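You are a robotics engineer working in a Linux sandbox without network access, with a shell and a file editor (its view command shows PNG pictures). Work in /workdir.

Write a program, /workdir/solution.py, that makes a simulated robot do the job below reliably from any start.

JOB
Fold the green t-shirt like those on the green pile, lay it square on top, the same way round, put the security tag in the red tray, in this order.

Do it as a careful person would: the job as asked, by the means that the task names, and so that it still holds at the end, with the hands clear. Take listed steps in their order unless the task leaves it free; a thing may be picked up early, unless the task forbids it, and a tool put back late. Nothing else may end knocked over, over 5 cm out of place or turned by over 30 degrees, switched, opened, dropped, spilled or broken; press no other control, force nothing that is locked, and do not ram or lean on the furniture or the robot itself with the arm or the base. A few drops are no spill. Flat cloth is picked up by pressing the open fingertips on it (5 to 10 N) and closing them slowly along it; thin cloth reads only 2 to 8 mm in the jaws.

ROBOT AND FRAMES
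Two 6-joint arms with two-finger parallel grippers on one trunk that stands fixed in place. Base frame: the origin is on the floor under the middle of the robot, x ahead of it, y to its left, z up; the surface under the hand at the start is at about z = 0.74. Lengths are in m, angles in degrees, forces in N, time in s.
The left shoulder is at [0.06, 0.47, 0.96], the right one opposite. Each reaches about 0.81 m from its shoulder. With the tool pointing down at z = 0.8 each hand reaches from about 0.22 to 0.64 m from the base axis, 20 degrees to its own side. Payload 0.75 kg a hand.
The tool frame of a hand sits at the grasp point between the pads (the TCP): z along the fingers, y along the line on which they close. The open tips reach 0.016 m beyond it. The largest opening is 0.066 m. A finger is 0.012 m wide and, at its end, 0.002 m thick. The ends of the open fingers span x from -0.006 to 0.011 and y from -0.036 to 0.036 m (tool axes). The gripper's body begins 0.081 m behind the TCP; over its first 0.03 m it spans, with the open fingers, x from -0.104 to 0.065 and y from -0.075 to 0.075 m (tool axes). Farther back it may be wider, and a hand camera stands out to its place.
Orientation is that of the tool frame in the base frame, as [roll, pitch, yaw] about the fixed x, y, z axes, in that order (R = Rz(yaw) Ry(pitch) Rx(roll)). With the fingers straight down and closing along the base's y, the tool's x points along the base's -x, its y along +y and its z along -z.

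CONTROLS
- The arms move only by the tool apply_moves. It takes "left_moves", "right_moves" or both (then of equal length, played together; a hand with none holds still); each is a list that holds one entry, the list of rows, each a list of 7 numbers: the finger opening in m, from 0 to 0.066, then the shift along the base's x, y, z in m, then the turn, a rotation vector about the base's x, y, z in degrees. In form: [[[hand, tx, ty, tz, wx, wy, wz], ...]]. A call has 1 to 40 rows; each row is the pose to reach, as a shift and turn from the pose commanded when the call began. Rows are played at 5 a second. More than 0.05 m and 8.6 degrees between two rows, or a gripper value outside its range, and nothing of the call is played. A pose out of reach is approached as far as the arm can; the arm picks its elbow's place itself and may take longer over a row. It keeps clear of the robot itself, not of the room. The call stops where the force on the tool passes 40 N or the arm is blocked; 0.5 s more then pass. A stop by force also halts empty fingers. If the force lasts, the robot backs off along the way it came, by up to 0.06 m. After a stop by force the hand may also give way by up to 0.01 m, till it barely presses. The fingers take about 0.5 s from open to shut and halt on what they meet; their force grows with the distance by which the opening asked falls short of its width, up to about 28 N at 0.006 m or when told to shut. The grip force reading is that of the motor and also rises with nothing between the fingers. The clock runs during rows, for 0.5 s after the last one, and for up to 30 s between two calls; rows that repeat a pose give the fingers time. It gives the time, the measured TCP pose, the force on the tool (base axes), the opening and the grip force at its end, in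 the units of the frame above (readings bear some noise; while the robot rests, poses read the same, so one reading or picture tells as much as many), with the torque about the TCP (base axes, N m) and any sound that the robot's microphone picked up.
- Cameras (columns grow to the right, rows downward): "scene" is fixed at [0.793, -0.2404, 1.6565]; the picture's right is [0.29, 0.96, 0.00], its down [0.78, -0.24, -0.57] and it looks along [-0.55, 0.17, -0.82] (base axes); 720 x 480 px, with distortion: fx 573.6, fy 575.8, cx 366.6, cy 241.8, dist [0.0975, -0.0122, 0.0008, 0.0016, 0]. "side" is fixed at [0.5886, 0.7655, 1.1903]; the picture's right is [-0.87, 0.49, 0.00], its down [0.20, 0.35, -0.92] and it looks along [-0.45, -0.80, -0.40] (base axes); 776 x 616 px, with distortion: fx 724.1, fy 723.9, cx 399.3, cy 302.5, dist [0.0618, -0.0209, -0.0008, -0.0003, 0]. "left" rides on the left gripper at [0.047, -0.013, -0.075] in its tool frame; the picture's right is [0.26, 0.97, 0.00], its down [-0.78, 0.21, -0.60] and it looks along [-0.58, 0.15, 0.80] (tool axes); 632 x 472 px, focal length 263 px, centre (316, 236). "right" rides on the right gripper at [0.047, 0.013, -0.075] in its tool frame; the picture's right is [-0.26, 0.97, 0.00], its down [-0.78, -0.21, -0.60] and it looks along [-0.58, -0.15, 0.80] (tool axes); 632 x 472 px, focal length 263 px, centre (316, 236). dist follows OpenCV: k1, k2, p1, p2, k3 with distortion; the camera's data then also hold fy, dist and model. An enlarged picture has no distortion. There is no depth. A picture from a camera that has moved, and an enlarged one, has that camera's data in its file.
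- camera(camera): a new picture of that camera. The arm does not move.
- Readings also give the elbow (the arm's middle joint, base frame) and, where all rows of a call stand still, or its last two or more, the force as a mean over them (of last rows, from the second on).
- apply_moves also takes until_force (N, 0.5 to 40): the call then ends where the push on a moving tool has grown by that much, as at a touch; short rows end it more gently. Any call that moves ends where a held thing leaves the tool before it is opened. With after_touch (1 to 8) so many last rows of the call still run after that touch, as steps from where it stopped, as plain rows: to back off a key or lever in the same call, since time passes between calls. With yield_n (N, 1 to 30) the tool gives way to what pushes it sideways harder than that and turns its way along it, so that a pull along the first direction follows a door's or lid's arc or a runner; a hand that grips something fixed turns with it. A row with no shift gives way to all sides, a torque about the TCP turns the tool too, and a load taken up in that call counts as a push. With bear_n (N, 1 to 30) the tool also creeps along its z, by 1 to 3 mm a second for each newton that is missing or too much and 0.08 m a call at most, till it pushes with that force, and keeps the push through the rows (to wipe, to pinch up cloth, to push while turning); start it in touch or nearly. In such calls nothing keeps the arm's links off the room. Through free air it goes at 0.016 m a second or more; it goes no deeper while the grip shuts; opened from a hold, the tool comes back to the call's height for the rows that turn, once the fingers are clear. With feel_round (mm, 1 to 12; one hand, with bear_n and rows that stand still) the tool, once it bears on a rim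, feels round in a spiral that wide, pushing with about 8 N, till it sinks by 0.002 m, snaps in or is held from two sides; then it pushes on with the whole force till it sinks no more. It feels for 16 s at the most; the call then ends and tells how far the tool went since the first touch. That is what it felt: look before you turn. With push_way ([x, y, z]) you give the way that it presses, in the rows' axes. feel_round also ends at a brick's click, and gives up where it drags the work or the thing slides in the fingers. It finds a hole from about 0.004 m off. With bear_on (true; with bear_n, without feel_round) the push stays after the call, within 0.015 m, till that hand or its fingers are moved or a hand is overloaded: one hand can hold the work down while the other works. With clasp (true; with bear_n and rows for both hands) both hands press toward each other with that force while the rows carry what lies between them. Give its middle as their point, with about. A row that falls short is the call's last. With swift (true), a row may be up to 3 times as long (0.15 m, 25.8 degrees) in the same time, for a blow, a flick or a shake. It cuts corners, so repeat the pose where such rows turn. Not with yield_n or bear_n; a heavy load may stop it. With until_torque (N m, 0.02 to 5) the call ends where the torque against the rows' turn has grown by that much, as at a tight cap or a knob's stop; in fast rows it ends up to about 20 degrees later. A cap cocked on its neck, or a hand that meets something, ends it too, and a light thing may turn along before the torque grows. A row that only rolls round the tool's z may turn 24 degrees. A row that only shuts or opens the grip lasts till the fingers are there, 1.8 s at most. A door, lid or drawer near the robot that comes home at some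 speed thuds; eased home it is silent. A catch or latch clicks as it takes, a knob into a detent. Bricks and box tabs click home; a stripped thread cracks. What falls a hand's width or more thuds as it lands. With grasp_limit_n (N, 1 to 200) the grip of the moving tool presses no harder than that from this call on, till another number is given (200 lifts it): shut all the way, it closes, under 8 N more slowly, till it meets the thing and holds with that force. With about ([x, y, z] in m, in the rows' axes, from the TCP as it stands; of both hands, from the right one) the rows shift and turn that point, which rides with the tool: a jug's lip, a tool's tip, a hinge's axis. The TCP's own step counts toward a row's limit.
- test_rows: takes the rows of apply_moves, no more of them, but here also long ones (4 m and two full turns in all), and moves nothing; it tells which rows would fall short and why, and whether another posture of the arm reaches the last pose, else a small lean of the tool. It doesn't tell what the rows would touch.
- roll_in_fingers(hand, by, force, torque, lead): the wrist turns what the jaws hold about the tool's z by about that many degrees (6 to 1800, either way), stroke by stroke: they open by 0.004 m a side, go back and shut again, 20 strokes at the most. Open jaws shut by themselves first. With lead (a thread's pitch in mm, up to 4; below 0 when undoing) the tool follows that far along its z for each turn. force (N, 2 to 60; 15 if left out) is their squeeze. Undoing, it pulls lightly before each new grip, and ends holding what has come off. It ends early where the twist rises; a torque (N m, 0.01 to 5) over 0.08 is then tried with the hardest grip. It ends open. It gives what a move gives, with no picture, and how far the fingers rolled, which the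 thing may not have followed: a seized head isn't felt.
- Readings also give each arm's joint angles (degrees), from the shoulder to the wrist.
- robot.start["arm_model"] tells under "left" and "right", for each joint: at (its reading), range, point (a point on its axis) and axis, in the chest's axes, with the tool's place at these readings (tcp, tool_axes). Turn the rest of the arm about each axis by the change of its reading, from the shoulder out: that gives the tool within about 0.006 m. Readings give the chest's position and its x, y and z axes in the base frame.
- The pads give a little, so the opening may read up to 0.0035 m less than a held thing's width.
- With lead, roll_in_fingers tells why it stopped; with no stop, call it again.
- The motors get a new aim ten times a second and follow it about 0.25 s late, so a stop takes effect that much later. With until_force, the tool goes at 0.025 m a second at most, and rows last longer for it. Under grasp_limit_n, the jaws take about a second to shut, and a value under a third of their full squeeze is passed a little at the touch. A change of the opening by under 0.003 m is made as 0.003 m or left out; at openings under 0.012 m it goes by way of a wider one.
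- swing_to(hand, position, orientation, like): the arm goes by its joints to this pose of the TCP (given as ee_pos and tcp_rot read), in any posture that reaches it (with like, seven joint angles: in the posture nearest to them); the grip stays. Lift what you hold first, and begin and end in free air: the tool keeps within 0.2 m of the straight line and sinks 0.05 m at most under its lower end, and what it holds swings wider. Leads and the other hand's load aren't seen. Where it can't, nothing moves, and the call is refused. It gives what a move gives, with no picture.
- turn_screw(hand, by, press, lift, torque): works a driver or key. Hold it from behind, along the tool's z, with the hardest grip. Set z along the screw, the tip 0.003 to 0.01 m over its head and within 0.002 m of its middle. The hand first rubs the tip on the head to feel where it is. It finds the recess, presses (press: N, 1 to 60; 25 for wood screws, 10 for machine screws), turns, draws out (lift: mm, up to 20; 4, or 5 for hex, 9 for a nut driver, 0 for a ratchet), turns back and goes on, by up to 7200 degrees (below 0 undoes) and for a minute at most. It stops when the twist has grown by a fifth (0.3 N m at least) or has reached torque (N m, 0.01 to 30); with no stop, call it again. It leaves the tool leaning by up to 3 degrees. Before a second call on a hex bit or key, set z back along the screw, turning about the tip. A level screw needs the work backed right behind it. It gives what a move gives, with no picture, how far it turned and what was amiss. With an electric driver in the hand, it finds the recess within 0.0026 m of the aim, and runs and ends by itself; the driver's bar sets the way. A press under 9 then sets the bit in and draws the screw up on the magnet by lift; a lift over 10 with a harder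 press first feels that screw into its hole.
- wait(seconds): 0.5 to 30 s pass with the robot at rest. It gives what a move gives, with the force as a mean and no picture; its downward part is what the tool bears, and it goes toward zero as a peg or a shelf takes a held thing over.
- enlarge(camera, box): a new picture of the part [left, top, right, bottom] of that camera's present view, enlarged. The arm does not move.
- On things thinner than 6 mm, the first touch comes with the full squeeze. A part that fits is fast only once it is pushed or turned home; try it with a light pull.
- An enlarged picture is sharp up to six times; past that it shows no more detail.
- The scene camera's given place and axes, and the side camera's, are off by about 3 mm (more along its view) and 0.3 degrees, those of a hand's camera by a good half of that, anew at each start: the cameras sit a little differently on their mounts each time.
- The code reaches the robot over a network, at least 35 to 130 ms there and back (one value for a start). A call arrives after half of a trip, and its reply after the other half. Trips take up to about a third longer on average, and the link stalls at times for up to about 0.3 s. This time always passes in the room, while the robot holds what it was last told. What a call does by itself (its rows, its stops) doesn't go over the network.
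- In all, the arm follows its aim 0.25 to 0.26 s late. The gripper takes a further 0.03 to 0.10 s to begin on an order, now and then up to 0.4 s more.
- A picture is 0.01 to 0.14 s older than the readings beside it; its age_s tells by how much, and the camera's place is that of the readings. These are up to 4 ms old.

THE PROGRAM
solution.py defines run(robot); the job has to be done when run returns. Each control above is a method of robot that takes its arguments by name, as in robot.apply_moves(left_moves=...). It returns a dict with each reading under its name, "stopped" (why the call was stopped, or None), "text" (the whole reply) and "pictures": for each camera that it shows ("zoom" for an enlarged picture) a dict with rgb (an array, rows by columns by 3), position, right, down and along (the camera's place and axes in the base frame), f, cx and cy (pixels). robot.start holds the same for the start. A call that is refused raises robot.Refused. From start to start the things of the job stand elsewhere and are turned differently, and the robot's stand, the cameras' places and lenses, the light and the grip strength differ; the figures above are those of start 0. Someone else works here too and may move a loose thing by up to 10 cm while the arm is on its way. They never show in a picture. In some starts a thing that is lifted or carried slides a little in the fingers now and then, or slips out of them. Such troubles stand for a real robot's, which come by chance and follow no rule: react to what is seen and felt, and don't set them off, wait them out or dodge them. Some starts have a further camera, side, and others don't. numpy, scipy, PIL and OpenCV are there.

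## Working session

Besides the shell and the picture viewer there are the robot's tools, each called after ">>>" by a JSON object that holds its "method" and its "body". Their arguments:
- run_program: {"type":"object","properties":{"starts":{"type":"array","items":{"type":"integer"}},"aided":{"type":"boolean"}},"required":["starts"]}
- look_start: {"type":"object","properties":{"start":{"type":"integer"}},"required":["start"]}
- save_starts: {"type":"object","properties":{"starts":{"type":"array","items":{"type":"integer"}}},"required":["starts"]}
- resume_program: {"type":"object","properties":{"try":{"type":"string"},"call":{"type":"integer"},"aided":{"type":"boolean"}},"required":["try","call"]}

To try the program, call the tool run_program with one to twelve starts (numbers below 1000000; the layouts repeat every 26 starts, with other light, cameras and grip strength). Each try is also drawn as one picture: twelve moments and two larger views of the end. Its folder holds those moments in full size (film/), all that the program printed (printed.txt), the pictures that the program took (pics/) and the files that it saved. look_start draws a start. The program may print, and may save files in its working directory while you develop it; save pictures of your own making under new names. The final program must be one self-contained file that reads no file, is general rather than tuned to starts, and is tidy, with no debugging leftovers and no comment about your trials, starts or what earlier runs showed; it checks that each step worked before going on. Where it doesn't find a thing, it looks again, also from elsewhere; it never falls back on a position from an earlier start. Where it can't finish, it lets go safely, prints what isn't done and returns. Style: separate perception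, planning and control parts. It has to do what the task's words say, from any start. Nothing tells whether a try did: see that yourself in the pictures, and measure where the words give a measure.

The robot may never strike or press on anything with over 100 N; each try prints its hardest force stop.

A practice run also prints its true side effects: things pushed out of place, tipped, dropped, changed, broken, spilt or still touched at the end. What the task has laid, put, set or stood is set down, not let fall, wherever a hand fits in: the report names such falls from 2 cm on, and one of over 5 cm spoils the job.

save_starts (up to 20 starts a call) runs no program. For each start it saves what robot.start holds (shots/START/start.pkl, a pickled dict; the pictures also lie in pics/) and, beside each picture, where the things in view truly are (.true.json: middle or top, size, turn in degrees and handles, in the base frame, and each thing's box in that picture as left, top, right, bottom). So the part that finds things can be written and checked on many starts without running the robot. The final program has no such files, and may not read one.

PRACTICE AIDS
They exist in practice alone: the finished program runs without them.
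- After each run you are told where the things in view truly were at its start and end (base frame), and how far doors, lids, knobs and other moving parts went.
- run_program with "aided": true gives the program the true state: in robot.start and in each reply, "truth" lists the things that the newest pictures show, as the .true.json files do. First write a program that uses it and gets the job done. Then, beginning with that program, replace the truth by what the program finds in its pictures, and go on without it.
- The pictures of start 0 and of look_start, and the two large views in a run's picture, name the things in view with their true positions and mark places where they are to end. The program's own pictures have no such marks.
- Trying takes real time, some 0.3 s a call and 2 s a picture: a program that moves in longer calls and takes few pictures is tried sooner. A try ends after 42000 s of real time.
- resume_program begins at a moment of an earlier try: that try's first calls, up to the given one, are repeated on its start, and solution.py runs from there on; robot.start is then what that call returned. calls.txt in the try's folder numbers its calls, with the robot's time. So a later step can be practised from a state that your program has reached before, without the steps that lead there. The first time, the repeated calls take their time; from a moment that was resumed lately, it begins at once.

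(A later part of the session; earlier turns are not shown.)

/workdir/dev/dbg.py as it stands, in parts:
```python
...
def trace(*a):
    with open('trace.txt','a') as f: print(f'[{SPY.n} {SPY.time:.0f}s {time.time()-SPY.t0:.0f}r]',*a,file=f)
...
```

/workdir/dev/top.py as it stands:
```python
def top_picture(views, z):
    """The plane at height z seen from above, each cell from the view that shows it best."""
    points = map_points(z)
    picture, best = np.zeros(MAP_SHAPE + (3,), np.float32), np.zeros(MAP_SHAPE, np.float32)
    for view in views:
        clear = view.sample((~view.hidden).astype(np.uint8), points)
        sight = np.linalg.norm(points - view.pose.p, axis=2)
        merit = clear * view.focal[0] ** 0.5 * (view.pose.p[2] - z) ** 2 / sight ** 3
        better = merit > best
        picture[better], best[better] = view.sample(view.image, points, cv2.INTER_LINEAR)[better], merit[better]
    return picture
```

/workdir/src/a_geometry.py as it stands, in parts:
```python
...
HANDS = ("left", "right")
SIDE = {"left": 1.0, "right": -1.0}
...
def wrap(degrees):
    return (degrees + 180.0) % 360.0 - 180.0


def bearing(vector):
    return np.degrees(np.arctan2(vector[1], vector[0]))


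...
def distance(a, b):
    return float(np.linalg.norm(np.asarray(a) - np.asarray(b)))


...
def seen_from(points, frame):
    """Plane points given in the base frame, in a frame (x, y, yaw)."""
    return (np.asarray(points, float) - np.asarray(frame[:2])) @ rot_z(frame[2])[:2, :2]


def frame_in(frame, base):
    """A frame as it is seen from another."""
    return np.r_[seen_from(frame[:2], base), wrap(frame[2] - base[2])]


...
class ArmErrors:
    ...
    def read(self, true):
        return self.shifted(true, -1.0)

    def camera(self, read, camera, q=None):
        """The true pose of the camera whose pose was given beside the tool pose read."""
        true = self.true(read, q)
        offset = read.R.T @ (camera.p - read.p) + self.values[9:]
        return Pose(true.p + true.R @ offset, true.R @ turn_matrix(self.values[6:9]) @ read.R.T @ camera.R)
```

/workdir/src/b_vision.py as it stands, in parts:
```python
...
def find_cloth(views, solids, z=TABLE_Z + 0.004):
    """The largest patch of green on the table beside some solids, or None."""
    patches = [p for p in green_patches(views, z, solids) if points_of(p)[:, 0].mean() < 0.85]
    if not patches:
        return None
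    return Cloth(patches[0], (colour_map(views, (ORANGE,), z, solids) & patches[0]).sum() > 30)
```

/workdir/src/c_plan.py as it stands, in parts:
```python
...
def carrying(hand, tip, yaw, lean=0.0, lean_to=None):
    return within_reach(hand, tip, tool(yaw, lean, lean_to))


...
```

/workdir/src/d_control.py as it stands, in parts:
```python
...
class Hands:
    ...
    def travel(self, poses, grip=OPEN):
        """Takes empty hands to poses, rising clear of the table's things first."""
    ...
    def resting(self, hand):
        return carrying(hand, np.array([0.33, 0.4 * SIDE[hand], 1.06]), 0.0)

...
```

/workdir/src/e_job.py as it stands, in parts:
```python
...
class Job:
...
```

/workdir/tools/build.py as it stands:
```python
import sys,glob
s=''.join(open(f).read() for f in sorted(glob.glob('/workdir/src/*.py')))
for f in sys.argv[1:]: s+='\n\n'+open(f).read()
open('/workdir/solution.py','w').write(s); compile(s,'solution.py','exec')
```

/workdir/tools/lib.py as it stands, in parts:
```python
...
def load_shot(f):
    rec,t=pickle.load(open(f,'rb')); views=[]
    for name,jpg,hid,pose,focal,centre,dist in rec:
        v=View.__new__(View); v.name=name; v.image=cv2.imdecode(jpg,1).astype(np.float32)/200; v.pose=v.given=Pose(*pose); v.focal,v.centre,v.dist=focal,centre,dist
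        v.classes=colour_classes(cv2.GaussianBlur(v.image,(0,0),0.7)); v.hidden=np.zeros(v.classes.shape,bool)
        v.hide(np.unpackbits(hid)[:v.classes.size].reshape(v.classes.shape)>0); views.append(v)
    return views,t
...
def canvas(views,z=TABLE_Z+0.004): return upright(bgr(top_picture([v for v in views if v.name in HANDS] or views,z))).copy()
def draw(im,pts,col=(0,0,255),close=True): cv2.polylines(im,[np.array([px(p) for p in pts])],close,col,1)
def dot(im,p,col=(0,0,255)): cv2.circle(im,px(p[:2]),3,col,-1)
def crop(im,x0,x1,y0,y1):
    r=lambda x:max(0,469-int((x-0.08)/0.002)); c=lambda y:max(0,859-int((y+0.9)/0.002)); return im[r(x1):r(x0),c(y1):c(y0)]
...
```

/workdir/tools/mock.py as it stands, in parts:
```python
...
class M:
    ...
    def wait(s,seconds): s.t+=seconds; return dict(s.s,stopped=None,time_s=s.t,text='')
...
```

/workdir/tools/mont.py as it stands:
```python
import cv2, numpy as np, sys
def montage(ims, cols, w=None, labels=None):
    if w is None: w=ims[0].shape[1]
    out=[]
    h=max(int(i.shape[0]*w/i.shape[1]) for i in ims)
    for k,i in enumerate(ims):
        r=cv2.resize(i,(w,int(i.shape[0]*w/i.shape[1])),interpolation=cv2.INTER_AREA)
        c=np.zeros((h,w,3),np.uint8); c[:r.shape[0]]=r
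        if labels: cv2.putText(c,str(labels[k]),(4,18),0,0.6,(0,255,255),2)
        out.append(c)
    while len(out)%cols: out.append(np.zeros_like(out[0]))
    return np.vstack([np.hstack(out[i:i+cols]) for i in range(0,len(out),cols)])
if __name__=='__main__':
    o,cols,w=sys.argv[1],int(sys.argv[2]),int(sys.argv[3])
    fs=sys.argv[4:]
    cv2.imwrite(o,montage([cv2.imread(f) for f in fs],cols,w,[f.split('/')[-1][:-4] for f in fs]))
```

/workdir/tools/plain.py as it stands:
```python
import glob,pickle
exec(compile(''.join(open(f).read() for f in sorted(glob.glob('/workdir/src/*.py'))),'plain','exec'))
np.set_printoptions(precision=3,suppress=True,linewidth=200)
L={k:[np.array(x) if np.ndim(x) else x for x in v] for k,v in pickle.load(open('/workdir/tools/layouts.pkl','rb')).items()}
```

View /workdir/view/a.png

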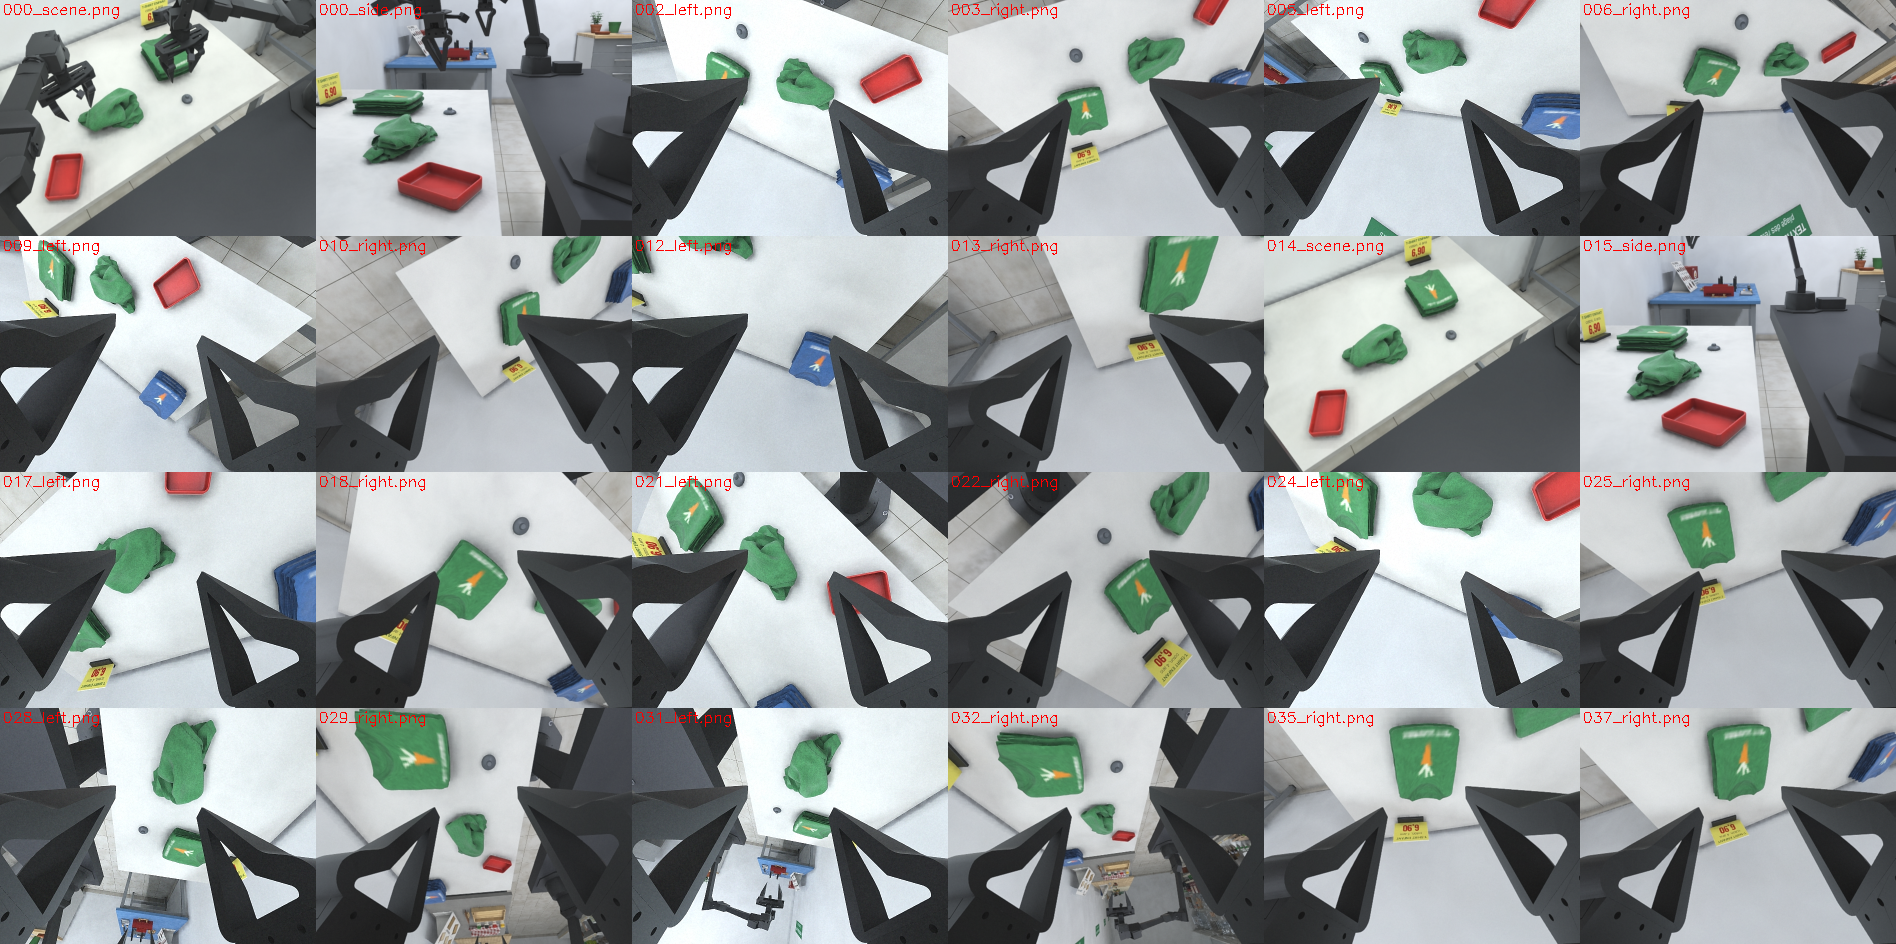

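```bash
cd /workdir && cat tools/pushsim.py; grep -n "def load\|def views\|pkl" tools/lib.py | head; cat > tools/pushes.py <<'EOF'
exec(open('/workdir/tools/plain.py').read())
fl=lambda s:np.array(s.split(),float)
rows=[]
for f in sorted(glob.glob('/workdir/runs/02[2-9]_*/trace.txt')+glob.glob('/workdir/runs/03*/trace.txt')):
    T=open(f).read()
    for m in re.finditer(r'pushplan \[(.*?)\] -> \[(.*?)\] goal \[(.*?)\]\n.*push \[(.*?)\] \[(.*?)\]\n(?:.*\n)*?.*\] pile \[(.*?)\]',T):
        a,b,g,p,q,c=map(fl,m.groups()); pl,ac=frame_in(b,a),frame_in(c,a); loc=seen_from(p[:2],a)
        n=0 if loc[0]<-0.125 else (90 if loc[1]<0 else -90)
        sl=wrap(bearing(pl)-pl[2]/2-n); sa=wrap(bearing(ac)-ac[2]/2-n)
        rows.append((n,round(sl),round(sa),round(1000*np.linalg.norm(pl[:2])),round(1000*np.linalg.norm(ac[:2])),round(pl[2]),round(ac[2]),round(1000*seen_from(loc,(0,0,n))[1])))
print(len(rows),'normal slant/actual len/actual turn/actual lever')
print('; '.join('%d %d/%d %d/%d %d/%d %d'%r for r in sorted(rows) if r[3]>35))
EOF
python3 tools/pushes.py
```

```text
exec(open('/workdir/tools/plain.py').read())
import time
rng=np.random.default_rng(0)
for k,(near,left,home,tray,tag) in sorted(L.items()):
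    T=Table(near,left); aside=T.pile_berth(home); dock=T.pile_dock(aside); b=T.tag_berth(tag,[home,aside,dock]); t=tag if b is None else np.r_[b,0]
    res=[]
    for trial in range(3):
        pile=dock+np.r_[rng.normal(0,0.006,2),rng.normal(0,3)]; n=0; t0=time.time()
        for _ in range(8):
            if distance(pile[:2],home[:2])<0.02 and abs(wrap(pile[2]-home[2]))<12: break
            p=pile_push(pile,home,t)
            if p is None: n+=100; break
            d=distance(p[0][:2],pile[:2]); pile=p[0]+(trial>0)*np.r_[rng.normal(0,0.003+0.1*d,2),rng.normal(0,2+60*d)]; n+=1
        res.append(f"{n}:{distance(pile[:2],home[:2])*1000:.0f}mm {wrap(pile[2]-home[2]):.0f}°")
    print(k,np.round(dock,2),np.round(home,2),res,f"{(time.time()-t0):.1f}s")
12:def load_survey(d):
13:    rec,T=pickle.load(open(d+'/survey.pkl','rb')); st=int(d.split('start')[-1]); s0=pickle.load(open(f'/workdir/shots/{st%26}/start.pkl','rb'))
17:def load_shot(f):
37:def load_pics(d,first=2,last=29):
39:    s0=pickle.load(open('/workdir/shots/0/start.pkl','rb')); views=[]; mount={}
127 normal slant/actual len/actual turn/actual lever
-90 -20/-17 126/119 0/-2 35; -90 -20/-13 125/119 0/-4 34; -90 -10/-11 126/124 0/0 17; -90 -10/-8 170/164 0/-2 16; -90 -10/-4 170/161 0/-4 17; -90 0/-10 51/50 -5/-13 12; -90 0/-2 37/35 -5/-9 15; -90 0/-2 92/91 0/-4 0; -90 0/-1 92/87 5/2 -6; -90 0/0 126/121 5/0 -5; -90 0/0 126/122 0/-3 0; -90 0/0 170/164 5/1 -3; -90 0/0 170/165 -5/-8 4; -90 0/0 170/165 0/-3 0; -90 0/1 169/166 0/-3 0; -90 0/1 170/165 0/-3 1; -90 0/1 170/168 0/-5 0; -90 0/2 50/44 0/-4 0; -90 0/2 170/165 0/-4 0; -90 9/-1 50/36 -10/-14 6; -90 10/1 68/67 -10/-24 1; -90 10/6 125/120 5/1 -21; -90 10/8 170/157 0/-15 -17; -90 10/8 170/167 5/1 -20; -90 10/9 93/92 5/0 -23; -90 10/9 170/165 0/-3 -17; -90 10/9 170/172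 5/-3 -20; -90 10/10 170/166 0/-4 -16; -90 10/10 170/174 0/-3 -16; -90 10/11 170/165 0/-4 -17; -90 10/11 170/168 0/-7 -17; -90 19/6 50/48 5/3 -46; -90 20/11 69/64 5/1 -43; -90 20/12 51/58 0/-3 -34; -90 20/16 125/120 0/-5 -35; -90 20/16 126/120 0/-6 -34; -90 20/16 170/159 -25/-30 -17; -90 20/17 126/125 -5/-13 -29; -90 20/17 170/152 -30/-35 -13; -90 20/17 170/153 -5/-9 -31; -90 20/17 171/182 -20/-32 -20; -90 20/19 170/167 -30/-38 -13; -90 20/19 171/168 -25/-32 -17; -90 20/20 170/164 0/-5 -34; -90 20/21 169/165 -30/-37 -13; -90 20/21 170/176 15/10 -45; -90 29/22 50/44 5/1 -65; -90 30/5 170/125 -30/-33 -32; -90 30/8 69/56 -10/-14 -35; -90 30/8 169/127 -30/-35 -32; -90 30/10 169/131 -30/-34 -32; -90 30/10 170/134 -30/-33 -32; -90 30/12 170/135 -30/-36 -32; -90 30/13 170/136 -30/-36 -32; -90 30/16 169/135 -30/-34 -32; -90 30/16 169/137 -30/-39 -32; -90 30/16 170/130 -30/-37 -32; -90 30/21 169/154 0/-5 -55; -90 30/22 170/173 -20/-34 -39; -90 30/25 169/149 -20/-26 -39; -90 30/25 169/159 -30/-38 -32; -90 30/25 170/154 -25/-33 -36; -90 30/25 171/160 0/-4 -55; -90 30/26 170/147 -30/-41 -32; -90 30/26 170/156 5/0 -58; -90 30/26 170/164 -15/-23 -43; -90 30/27 170/171 10/1 -62; -90 30/27 170/182 10/6 -62; 0 -30/-28 170/164 0/6 45; 0 -30/-28 170/164 10/11 45; 0 -30/-28 170/166 0/9 45; 0 -30/-27 170/162 0/11 45; 0 -30/-27 170/167 5/9 44; 0 -30/-26 170/163 10/19 44; 0 -30/-26 170/170 5/10 44; 0 -30/-25 126/116 5/13 44; 0 -30/-24 93/88 0/8 44; 0 -30/-24 93/91 5/10 45; 0 -30/-23 126/119 0/10 44; 0 -30/-20 170/153 5/5 44; 0 -30/-15 93/96 5/15 45; 0 -30/-12 93/82 0/2 44; 0 -29/-11 37/41 0/5 44; 0 -20/-20 170/174 10/3 35; 0 -10/-10 93/86 5/5 14; 0 -10/-10 171/171 5/9 17; 0 -10/-9 169/168 0/0 20; 0 -10/-9 170/166 5/6 17; 0 -10/-9 170/168 10/8 13; 0 -10/-8 170/164 0/-3 21; 0 0/-2 69/69 5/4 -8;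 0 0/1 170/170 -10/0 7; 0 10/6 126/123 0/-4 -19; 0 10/8 126/128 0/-5 -20; 0 10/10 170/162 -15/-19 -10; 0 10/10 170/166 -5/-7 -17; 0 20/15 93/92 -20/-20 -17; 0 20/17 169/171 -20/-24 -28; 90 -30/-19 69/60 5/-3 45; 90 0/-11 50/55 -5/-3 12; 90 21/2 36/38 0/-3 -34
```

```bash
cd /workdir && sed -i "s/a=T.split('== half')\[0\]; f=fl(re.findall(r'strip \\\\\[(.\*?)\\\\\]',a)\[-1\])/a=T.rsplit('== half',1)[0]; f=fl(re.findall(r'strip \\\\[(.*?)\\\\]',T)[-1])/" tools/corn.py && python3 tools/corn.py 026 | sed 's/hands [^h]*hang/hang/' | cut -c1-220; python3 tools/seq.py 026_start176,026_start157,026_start175 210 side,half,turn
```

```text
157 strip -411,-5 -414,38 pack 225,174 -69,-9 -33,-26 hang 142,10,39 151,-98,93 n 182,-34,17 laid 56,22 -38,-100 n [98, -30]
163 strip -403,-6 -411,14 pack 216,182 -77,0 -81,-12 hang 136,4,29 144,-32,51 n 170,-15,4 laid 57,28 43,-23 n [105, -10]
165 strip -425,-83 -419,17 pack 232,169 -70,67 -52,-54 hang 142,65,63 128,-39,73 n 162,10,16 laid 36,75 6,-53 n [112, 4]
169 strip -389,-20 -420,12 pack 233,178 -47,49 -81,-20 hang 155,46,80 132,-65,52 n 172,-3,17 laid 19,60 35,-58 n [112, -15]
170 strip -426,-11 -417,26 pack 230,175 -80,-3 -76,-60 hang 133,34,53 134,-53,67 n 170,18,10 laid 35,47 6,-73 n [109, 1]
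171 strip -387,-4 -423,44 pack 221,177 -75,8 -70,-28 hang 139,24,45 135,-60,49 n 161,15,3 laid 54,26 45,-71 n [113, 2]
175 strip -417,-10 -403,2 pack 225,171 -66,-3 -61,-40 hang 133,10,55 129,-46,83 n 180,3,9 laid 55,28 2,-62 n [111, -3]
176 strip -414,-45 -425,76 pack 222,175 -73,24 -87,-61 hang 129,43,66 122,-68,57 n 157,-8,12 laid 26,70 27,-96 n [105, 0]
177 strip -427,-21 -440,25 pack 223,175 -77,-1 -75,-43 hang 121,16,50 140,-46,60 n 149,8,5 laid 53,32 31,-55 n [106, 16]
180 strip -433,-37 -418,34 pack 222,172 -90,26 -67,-43 hang 140,46,30 144,-45,64 n 167,-11,7 laid 49,75 13,-55 n [111, 0]
181 strip -403,-13 -431,14 pack 212,177 -87,-11 -86,-34 hang 142,40,21 146,-48,41 n 170,2,7 laid 70,62 37,-46 n [102, -5]
```

View /workdir/view/a.png

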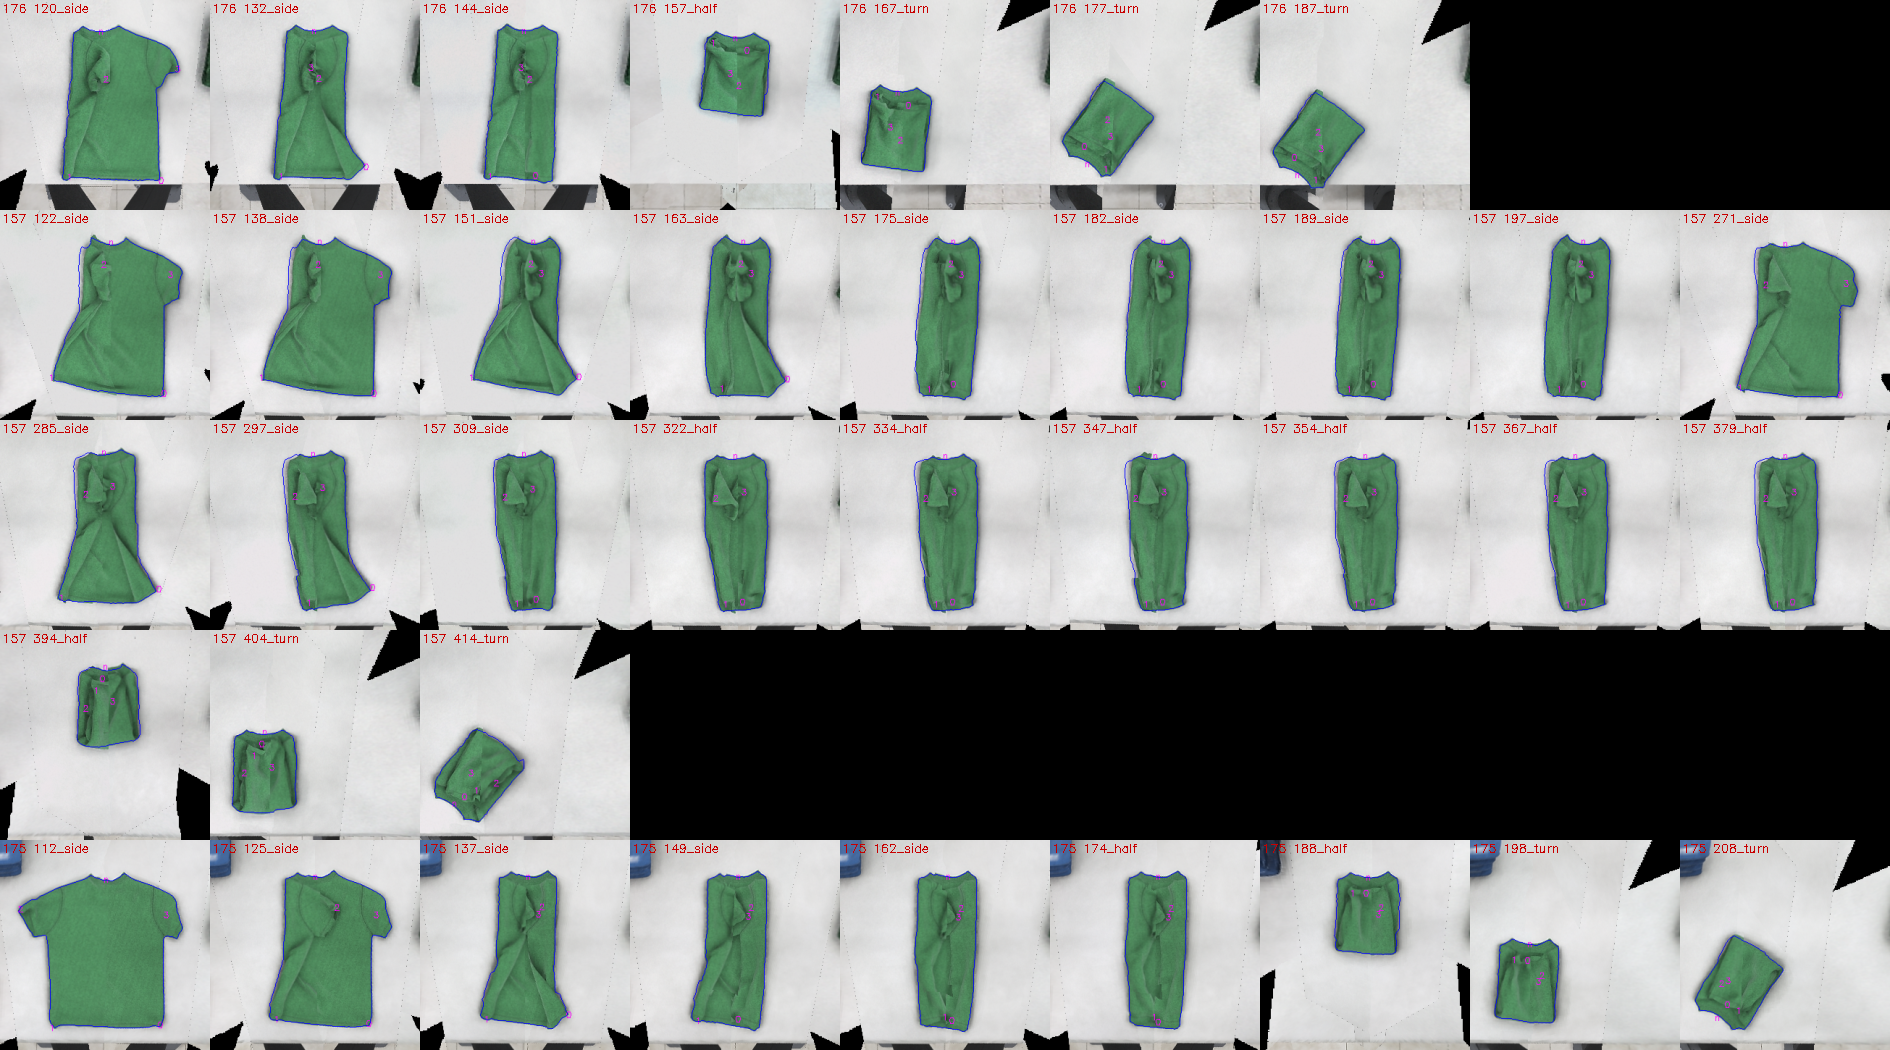

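```bash
cd /workdir && f() { grep -v "^      own" runs/026_start$1/trace.txt | sed 's/ \+/ /g; s/ [0-9]*s [0-9]*r\]/]/' ; }; f 157 | grep -B2 "pinched False" | grep -v "strip\|fit\|^--" | cut -c1-170; echo; grep -c "pinched False" runs/02[346]_*/trace.txt | grep -v ":0" | tr '\n' ' '; echo; f 162 | grep -B2 "pinched False\|could not be pinched" | grep -v "fit\|^--\|seen\|FAR" | cut -c1-150 | head -32; f 165 | grep -B3 "could not be pinched" | cut -c1-150; sed -n 17,60p tools/lib.py
```

```text
[313] pinch left [0.278 0.057 0.74 ] -86 30 right [ 0.297 -0.061 0.74 ] 94 30
[316] pinched False l[0.274 0.064 0.826] w35.8/0 Fz-6.0 r[ 0.287 -0.065 0.831] w35.8/0 Fz-5.0 
[325] pinch left [0.27 0.057 0.74 ] -88 30 right [ 0.285 -0.059 0.74 ] 92 30
[328] pinched False l[0.268 0.062 0.828] w35.8/0 Fz-5.6 r[ 0.28 -0.063 0.829] w35.8/0 Fz-5.0 
[338] pinch left [0.275 0.056 0.74 ] -88 30 right [ 0.278 -0.059 0.74 ] 92 30
[341] pinched False l[0.27 0.065 0.833] w35.8/0 Fz-5.3 r[ 0.274 -0.068 0.828] w35.8/0 Fz-3.9 
[358] pinch left [0.275 0.057 0.74 ] -87 30 right [ 0.28 -0.062 0.74 ] 93 30
[361] pinched False l[0.275 0.06 0.829] w35.8/0 Fz-4.3 r[ 0.276 -0.068 0.832] w35.8/0 Fz-5.3 
[455] STACK [ 0.008 -0.008 -9. ] collar -0.026 over [-0.003 -0.005 0.025 0.014] h 0.835
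[457] pinch right [ 0.475 -0.119 0.822] 12 5
[460] pinched False l[0.329 0.4 1.061] w65.9/0 Fz-0.5 r[ 0.471 -0.12 0.886] w30.1/0 Fz-3.9 

runs/023_start105/trace.txt:2 runs/023_start117/trace.txt:1 runs/023_start124/trace.txt:1 runs/023_start125/trace.txt:1 runs/024_start134/trace.txt:2 runs/024_start135/trace.txt:2 runs/024_start138/trace.txt:2 runs/024_start147/trace.txt:1 runs/026_start157/trace.txt:5 runs/026_start162/trace.txt:2 runs/026_start175/trace.txt:1 runs/026_start181/trace.txt:1 
[146] strip [ 0.688 0. -3.753] [0.175 0.175 0.178 0.178 0.177 0.179 0.176 0.17 0.163]
[149] pinch left [0.27 0.096 0.74 ] -94 25 right [ 0.27 -0.037 0.74 ] 86 25
[152] pinched False l[0.263 0.102 0.831] w36.0/0 Fz-5.2 r[ 0.263 -0.039 0.829] w36.2/0 Fz-4.5 
[253] MOVED?
[253] LETGO <run_path>.Trouble: the shirt could not be pinched
[397] MOVED?
[397] LETGO <run_path>.Trouble: the shirt could not be pinched
[499] MOVED?
[499] LETGO <run_path>.Trouble: the shirt could not be pinched
[500] LETGO <run_path>.Trouble: the shirt could not be pinched
[507] == stretch
[509] pinch left [0.463 0.328 0.74 ] -19 5
[512] pinched False l[0.458 0.331 0.828] w44.0/0 Fz-5.1 r[ 0.331 -0.394 1.066] w66.0/0 Fz2.1 
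[922] MOVED?
[922] LETGO <run_path>.Trouble: the shirt could not be pinched
[951] MOVED?
[951] LETGO <run_path>.Trouble: the shirt could not be pinched
[952] LETGO <run_path>.Trouble: the shirt could not be pinched
[970] pile [ 0.561 -0.212 18. ] 0.798
[970] true [('securi', [0.296, -0.455, 0.751], -46.0), ('folded', [0.559, -0.212, 0.792], -71.0), ('folded', [0.565, -0.219, 0.771], -70.0), ('red tr'
[970] LETGO <run_path>.Trouble: the shirt could not be pinched
[259] carried l[0.479 0.258 0.795] w3.2/4 Fz2.4 r[ 0.325 -0.389 1.066] w66.0/0 Fz3.1 
[261] seen l[0.478 0.258 0.795] w3.2/4 Fz2.9 r[ 0.324 -0.175 1.081] w66.0/0 Fz-3.4 
[263] MOVED?
[263] LETGO <run_path>.Trouble: the shirt could not be pinched
def load_shot(f):
    rec,t=pickle.load(open(f,'rb')); views=[]
    for name,jpg,hid,pose,focal,centre,dist in rec:
        v=View.__new__(View); v.name=name; v.image=cv2.imdecode(jpg,1).astype(np.float32)/200; v.pose=v.given=Pose(*pose); v.focal,v.centre,v.dist=focal,centre,dist
        v.classes=colour_classes(cv2.GaussianBlur(v.image,(0,0),0.7)); v.hidden=np.zeros(v.classes.shape,bool)
        v.hide(np.unpackbits(hid)[:v.classes.size].reshape(v.classes.shape)>0); views.append(v)
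    return views,t
def true_things(st):
    T={}
    for f in glob.glob(f'/workdir/shots/{st%26}/pics/*.true.json'):
        for t in json.load(open(f))['things']:
            if 'centre' in t and t['centre'][2]>=T.get(t['name'],t)['centre'][2]: T[t['name']]=t
    return T
def canvas(views,z=TABLE_Z+0.004): return upright(bgr(top_picture([v for v in views if v.name in HANDS] or views,z))).copy()
def draw(im,pts,col=(0,0,255),close=True): cv2.polylines(im,[np.array([px(p) for p in pts])],close,col,1)
def dot(im,p,col=(0,0,255)): cv2.circle(im,px(p[:2]),3,col,-1)
def crop(im,x0,x1,y0,y1):
    r=lambda x:max(0,469-int((x-0.08)/0.002)); c=lambda y:max(0,859-int((y+0.9)/0.002)); return im[r(x1):r(x0),c(y1):c(y0)]
def save(ims,lab,cols,w): cv2.imwrite('/workdir/view/a.png',montage(ims,cols,w,lab))
def bystart(pat): return sorted(glob.glob(pat),key=lambda d:(d.split('_start')[0],int(d.split('start')[1].split('/')[0]),d))
def load_pics(d,first=2,last=29):
    """Views of a try from its pics folder; the tool's pose is derived from the camera's."""
    s0=pickle.load(open('/workdir/shots/0/start.pkl','rb')); views=[]; mount={}
    for h in HANDS:
        R=Rotation.from_euler('xyz',s0[h+'_tcp_rot'],degrees=True).as_matrix(); v=View(h,s0['pictures'][h]); mount[h]=(R.T@(v.given.p-s0[h+'_ee_pos']),R.T@v.given.R)
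    for f in sorted(glob.glob(d+'/pics/*.png')):
        n,name=f.split('/')[-1][:-4].split('_',1)
        if not first<=int(n)<=last: continue
        pic=json.load(open(f[:-3]+'json')); pic['rgb']=cv2.imread(f)[:,:,::-1]; v=View(name,pic); v.n=int(n)
        if name in HANDS:
            R=Rotation.from_matrix(v.given.R@mount[name][1].T).as_matrix(); v.read=Pose(v.given.p-R@mount[name][0],R)
        views.append(v)
    return views
```

```bash
cd /workdir && python3 - <<'EOF'
import glob,re
for f in sorted(glob.glob('/workdir/runs/02[346]_*/trace.txt')):
    T=open(f).read(); st=''; near=re.search(r'edges ([\d.]+)',T)[1]
    for l in T.split('\n'):
        m=re.search(r'== (\w+)',l)
        if m: st=m[1]
        if '] pinch ' in l: p=re.sub(' +',' ',l.split('] pinch ')[1]).replace(' 0.74 ]',']')
        if 'pinched False' in l and 'start157' not in f: print(f.split('start')[1][:3],st,near,p)
EOF
cat > /tmp/t.py <<'EOF'
exec(open('/workdir/tools/lib.py').read())
ims=[];lab=[]
for f,sp in (('026_start157/m309_side',[(.278,.057),(.297,-.061)]),('026_start157/m322_half',[(.27,.057),(.285,-.059)]),('026_start162/m146_side',[(.27,.096),(.27,-.037)])):
    views,t=load_shot('/workdir/runs/'+f+'.pkl'); c=find_cloth(views,[])
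    for v in views:
        im=canvas([v]); draw(im,c.outline[::2],(255,0,0)); [dot(im,s) for s in sp]
        ims.append(cv2.resize(crop(im,0.22,0.74,-0.15,0.15),None,fx=1.5,fy=1.5)); 
cv2.imwrite('/workdir/view/a.png',np.vstack([np.hstack(ims[:6]),np.hstack(ims[6:])]))
EOF
python3 /tmp/t.py
```

```text
105 square 0.228 right [ 0.481 -0.132 0.822] 11 5
105 square 0.228 right [ 0.48 -0.123 0.822] 11 5
117 drape 0.23 left [0.506 0.142] -129 25 right [0.409 0.034] 51 25
124 flat 0.276 left [0.38 0.184] -91 5 right [ 0.37 -0.078] 89 5
125 drape 0.242 left [0.5 0.157] -120 25 right [0.428 0.034] 60 25
134 side 0.23 right [ 0.292 -0.151] -4 5
134 side 0.23 right [ 0.289 -0.157] -4 5
135 square 0.234 right [ 0.478 -0.128 0.822] 12 5
135 square 0.234 right [ 0.478 -0.124 0.822] 12 5
138 square 0.276 right [ 0.482 -0.129 0.822] 11 5
138 square 0.276 right [ 0.486 -0.128 0.822] 11 5
147 flat 0.274 left [0.37 0.039] -78 5 right [ 0.426 -0.2] 102 5
162 half 0.238 left [0.27 0.096] -94 25 right [ 0.27 -0.037] 86 25
162 stretch 0.238 left [0.463 0.328] -19 5
175 side 0.232 left [0.57 0.239] 0 5
181 half 0.234 left [0.27 0.094] -90 25 right [ 0.276 -0.037] 90 25
```

View /workdir/view/a.png

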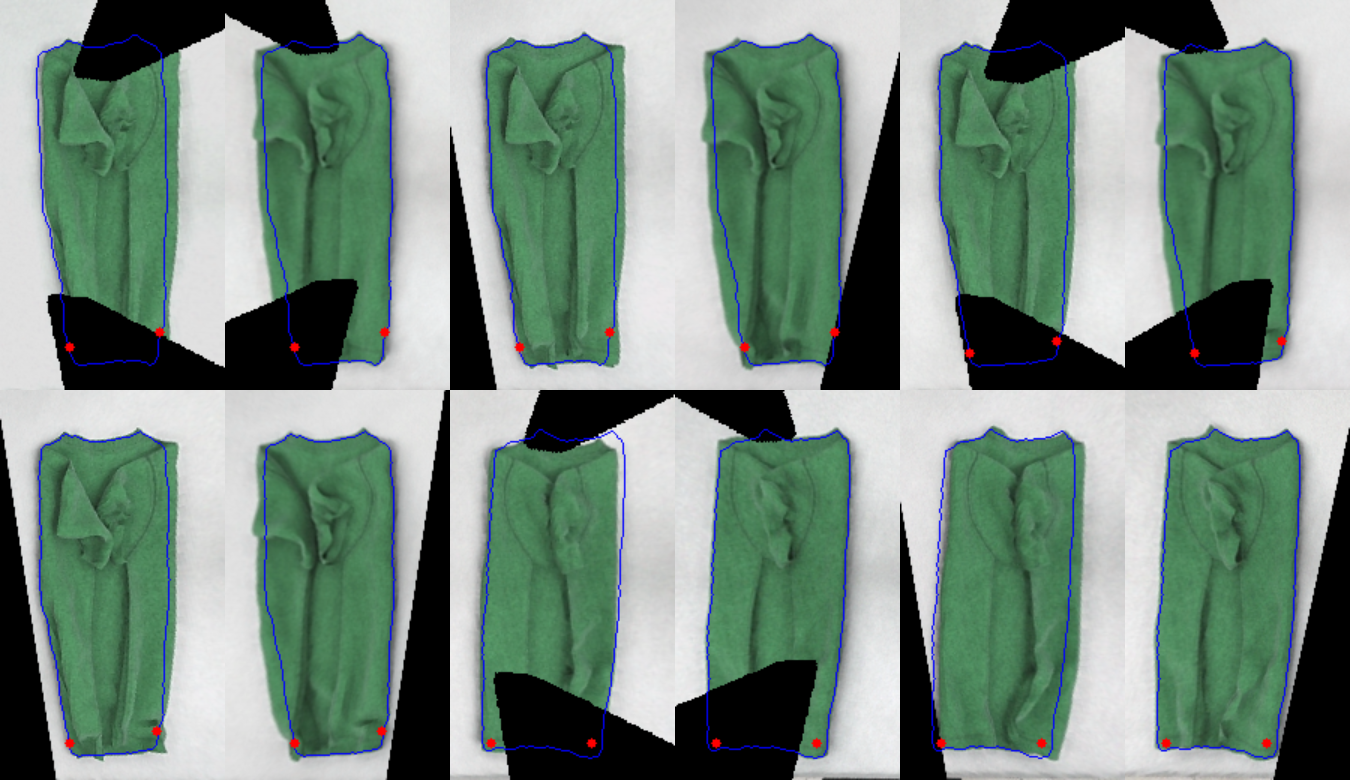

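```bash
cd /workdir && for d in runs/02[2-6]_*; do sed -n '/== square/,/== back/p' $d/trace.txt 2>/dev/null | grep "pinch\|JUDGE" | sed 's/ \+/ /g; s/^[^]]*\] //; s/l\[[^r]*r\[/r[/; s/JUDGE.*neck/n/; s/own.*//' | cut -c1-52 | tr '\n' ' ' | sed 's/$/\n/' ; done | grep True; cat > dev/t2.py <<'EOF'
def run(robot):
    job=Job(robot)
    for lean,x in ((0.0,0.5),(27.0,0.5),(None,0),(0.0,0.5),(27.0,0.5)):
        if lean is None:
            job.hands.travel({'left':carrying('left',np.array([0.35,0.1,0.9]),0.0),'right':job.hands.resting('right')}); continue
        job.hands.travel({h:carrying(h,np.array((x,0.19*SIDE[h],1.08+lean/900)),-98.0*SIDE[h],lean) for h in HANDS})
        P=[robot.camera(camera='left')['pictures']['left'] for _ in range(3)]; robot.wait(seconds=0.7); P.append(robot.camera(camera='left')['pictures']['left'])
        g=[cv2.cvtColor(p['rgb'],cv2.COLOR_RGB2GRAY) for p in P]
        pts=cv2.goodFeaturesToTrack(g[-1][:140],40,0.02,8)
        out=[]
        for p,a in zip(P[:3],g):
            q=cv2.calcOpticalFlowPyrLK(g[-1],a,pts,None)[0]
            out.append(f"age {p.get('age_s')} px {np.round(np.median((q-pts)[:,0],axis=0),1)} mm {1000*distance(p['position'],P[-1]['position']):.1f} deg {np.degrees(distance(p['along'],P[-1]['along'])):.2f}")
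        print(lean,' | '.join(out))
EOF
python3 tools/build.py dev/t2.py
```

```text
pinch right [ 0.474 -0.128 0.822] 11 5 pinched True r[ 0.474 -0.127 0.812] w1.8/32 Fz9.6  n [100, -20]  n [98, -25]  
pinch right [ 0.491 -0.19 0.822] 13 5 pinched True r[ 0.491 -0.189 0.809] w2.1/21 Fz12.0  n [99, 4]  
pinch right [ 0.486 -0.17 0.822] 15 5 pinched True r[ 0.485 -0.17 0.807] w6.2/3 Fz8.7  n [102, -11]  
pinch right [ 0.48 -0.127 0.822] 12 5 pinched True r[ 0.481 -0.124 0.81 ] w1.6/32 Fz9.2  n [96, -23]  pinch right [ 0.475 -0.119 0.822] 12 5 pinched False r[ 0.471 -0.12 0.886] w30.1/0 Fz-3.9  n [95, -27]  
```

>>> {"method": "run_program", "body": {"starts": [157,162], "aided": true}}

```text
start 157: the program ran to its end; ended at 21 s after 25 calls; force stops 0; side effects: none; picture: runs/027_start157/film.png
truly, at the start (base frame, m): green t-shirt middle [0.404, 0.125, 0.768], its own corners (two of the hem, then the upper outer ends) [[0.428, 0.051, 0.742], [0.361, 0.121, 0.741], [0.486, 0.154, 0.741], [0.453, 0.122, 0.776]], the middle of its top edge [0.447, 0.133, 0.769], 22% lying open; security tag middle [0.366, -0.263, 0.751], turned 178.0 degrees; red tray top [0.413, 0.339, 0.744], turned 103.0 degrees; red tray middle [0.413, 0.339, 0.755], turned -77.0 degrees; folded green t-shirt middle [0.603, -0.305, 0.792], turned -116.0 degrees; folded green t-shirt middle [0.601, -0.309, 0.771], turned -115.0 degrees; folded blue t-shirt middle [0.79, 0.535, 0.812], turned -90.0 degrees; folded blue t-shirt middle [0.793, 0.539, 0.791], turned -89.0 degrees; folded green t-shirt middle [0.608, -0.305, 0.75], turned -118.0 degrees; folded blue t-shirt middle [0.787, 0.541, 0.771], turned -90.0 degrees
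truly, at the end (base frame, m): green t-shirt middle [0.404, 0.125, 0.768], its own corners (two of the hem, then the upper outer ends) [[0.428, 0.051, 0.742], [0.361, 0.121, 0.741], [0.486, 0.154, 0.741], [0.453, 0.122, 0.776]], the middle of its top edge [0.447, 0.133, 0.769], 22% lying open; security tag middle [0.366, -0.263, 0.751], turned 178.0 degrees; red tray top [0.413, 0.339, 0.744], turned 103.0 degrees; folded green t-shirt middle [0.603, -0.305, 0.792], turned -116.0 degrees; folded green t-shirt middle [0.601, -0.309, 0.771], turned -115.0 degrees; folded green t-shirt middle [0.608, -0.305, 0.75], turned -118.0 degrees; red tray middle [0.413, 0.339, 0.755], turned -77.0 degrees
0.0 age 0.037 px [0. 0.] mm 0.1 deg 0.01 | age 0.027 px [-0. -0.] mm 0.0 deg 0.00 | age 0.048 px [-0.  0.] mm 0.0 deg 0.00
27.0 age 0.052 px [-0.5  0.4] mm 0.2 deg 0.08 | age 0.053 px [-0.2  0.2] mm 0.1 deg 0.03 | age 0.043 px [-0.  0.] mm 0.0 deg 0.01
0.0 age 0.029 px [0.9 0.9] mm 0.9 deg 0.16 | age 0.03 px [0.3 0.2] mm 0.1 deg 0.04 | age 0.03 px [0.1 0. ] mm 0.0 deg 0.01
27.0 age 0.045 px [-0.6  0.7] mm 0.2 deg 0.08 | age 0.035 px [-0.2  0.3] mm 0.0 deg 0.03 | age 0.036 px [-0.1  0. ] mm 0.0 deg 0.01

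start 162: the program ran to its end; ended at 22 s after 25 calls; force stops 0; side effects: none; picture: runs/027_start162/film.png
truly, at the start (base frame, m): green t-shirt middle [0.47, 0.168, 0.768], its own corners (two of the hem, then the upper outer ends) [[0.502, 0.097, 0.742], [0.428, 0.158, 0.741], [0.548, 0.205, 0.741], [0.52, 0.169, 0.776]], the middle of its top edge [0.512, 0.18, 0.769], 22% lying open; security tag middle [0.277, -0.376, 0.751], turned -47.0 degrees; red tray top [0.494, 0.425, 0.744], turned 79.0 degrees; folded green t-shirt middle [0.559, -0.206, 0.792], turned -71.0 degrees; folded green t-shirt middle [0.565, -0.213, 0.771], turned -70.0 degrees; folded green t-shirt middle [0.569, -0.203, 0.75], turned -72.0 degrees; red tray middle [0.494, 0.425, 0.755], turned -101.0 degrees
truly, at the end (base frame, m): green t-shirt middle [0.47, 0.168, 0.768], its own corners (two of the hem, then the upper outer ends) [[0.502, 0.097, 0.742], [0.428, 0.158, 0.741], [0.548, 0.205, 0.741], [0.52, 0.169, 0.776]], the middle of its top edge [0.512, 0.18, 0.769], 22% lying open; security tag middle [0.277, -0.376, 0.751], turned -47.0 degrees; red tray top [0.494, 0.425, 0.744], turned 79.0 degrees; folded green t-shirt middle [0.559, -0.206, 0.792], turned -71.0 degrees; folded green t-shirt middle [0.565, -0.213, 0.771], turned -70.0 degrees; folded green t-shirt middle [0.569, -0.203, 0.75], turned -72.0 degrees; red tray middle [0.494, 0.425, 0.755], turned -101.0 degrees
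0.0 age 0.035 px [-0.4 -0.4] mm 2.7 deg 0.20 | age 0.055 px [-0.8 -0.1] mm 2.5 deg 0.23 | age 0.049 px [-1.2 -0.3] mm 3.4 deg 0.29
27.0 age 0.041 px [-1.4  1.7] mm 0.7 deg 0.42 | age 0.048 px [-0.8  1. ] mm 0.1 deg 0.19 | age 0.025 px [-0.1  0.6] mm 0.1 deg 0.03
0.0 age 0.039 px [-5.1 -4.8] mm 1.9 deg 0.39 | age 0.056 px [-1.8 -1.4] mm 0.7 deg 0.15 | age 0.032 px [-0.3 -0.3] mm 0.1 deg 0.03
27.0 age 0.055 px [-0.2  1.3] mm 0.1 deg 0.04 | age 0.052 px [-0.1 -0. ] mm 0.0 deg 0.01 | age 0.025 px [0. 0.] mm 0.0 deg 0.00
```

```bash
cd /workdir; ls old old/*; grep -n -A16 "def square_up" old/*/e_job.py old/*.py 2>/dev/null | grep -i "slide\|def square" | cut -c1-200 | head
```

```text
old:
src009
src010
src011
src013
src020
src021
src022
src024

old/src009:
a_geometry.py
b_vision.py
c_plan.py
d_control.py
e_job.py

old/src010:
a_geometry.py
b_vision.py
c_plan.py
d_control.py
e_job.py

old/src011:
a_geometry.py
b_vision.py
c_plan.py
d_control.py
e_job.py

old/src013:
a_geometry.py
b_vision.py
c_plan.py
d_control.py
e_job.py

old/src020:
a_geometry.py
b_vision.py
c_plan.py
d_control.py
e_job.py

old/src021:
a_geometry.py
b_vision.py
c_plan.py
d_control.py
e_job.py

old/src022:
a_geometry.py
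b_vision.py
c_plan.py
d_control.py
e_job.py

old/src024:
a_geometry.py
b_vision.py
c_plan.py
d_control.py
e_job.py
old/src021/e_job.py:408:    def square_up(self):
old/src022/e_job.py:417:    def square_up(self):
old/src024/e_job.py:417:    def square_up(self):
```

```bash
cd /workdir && python3 tools/seq.py 026_start162 158 fetch,stretch,flat
```

```text
(no output)
```

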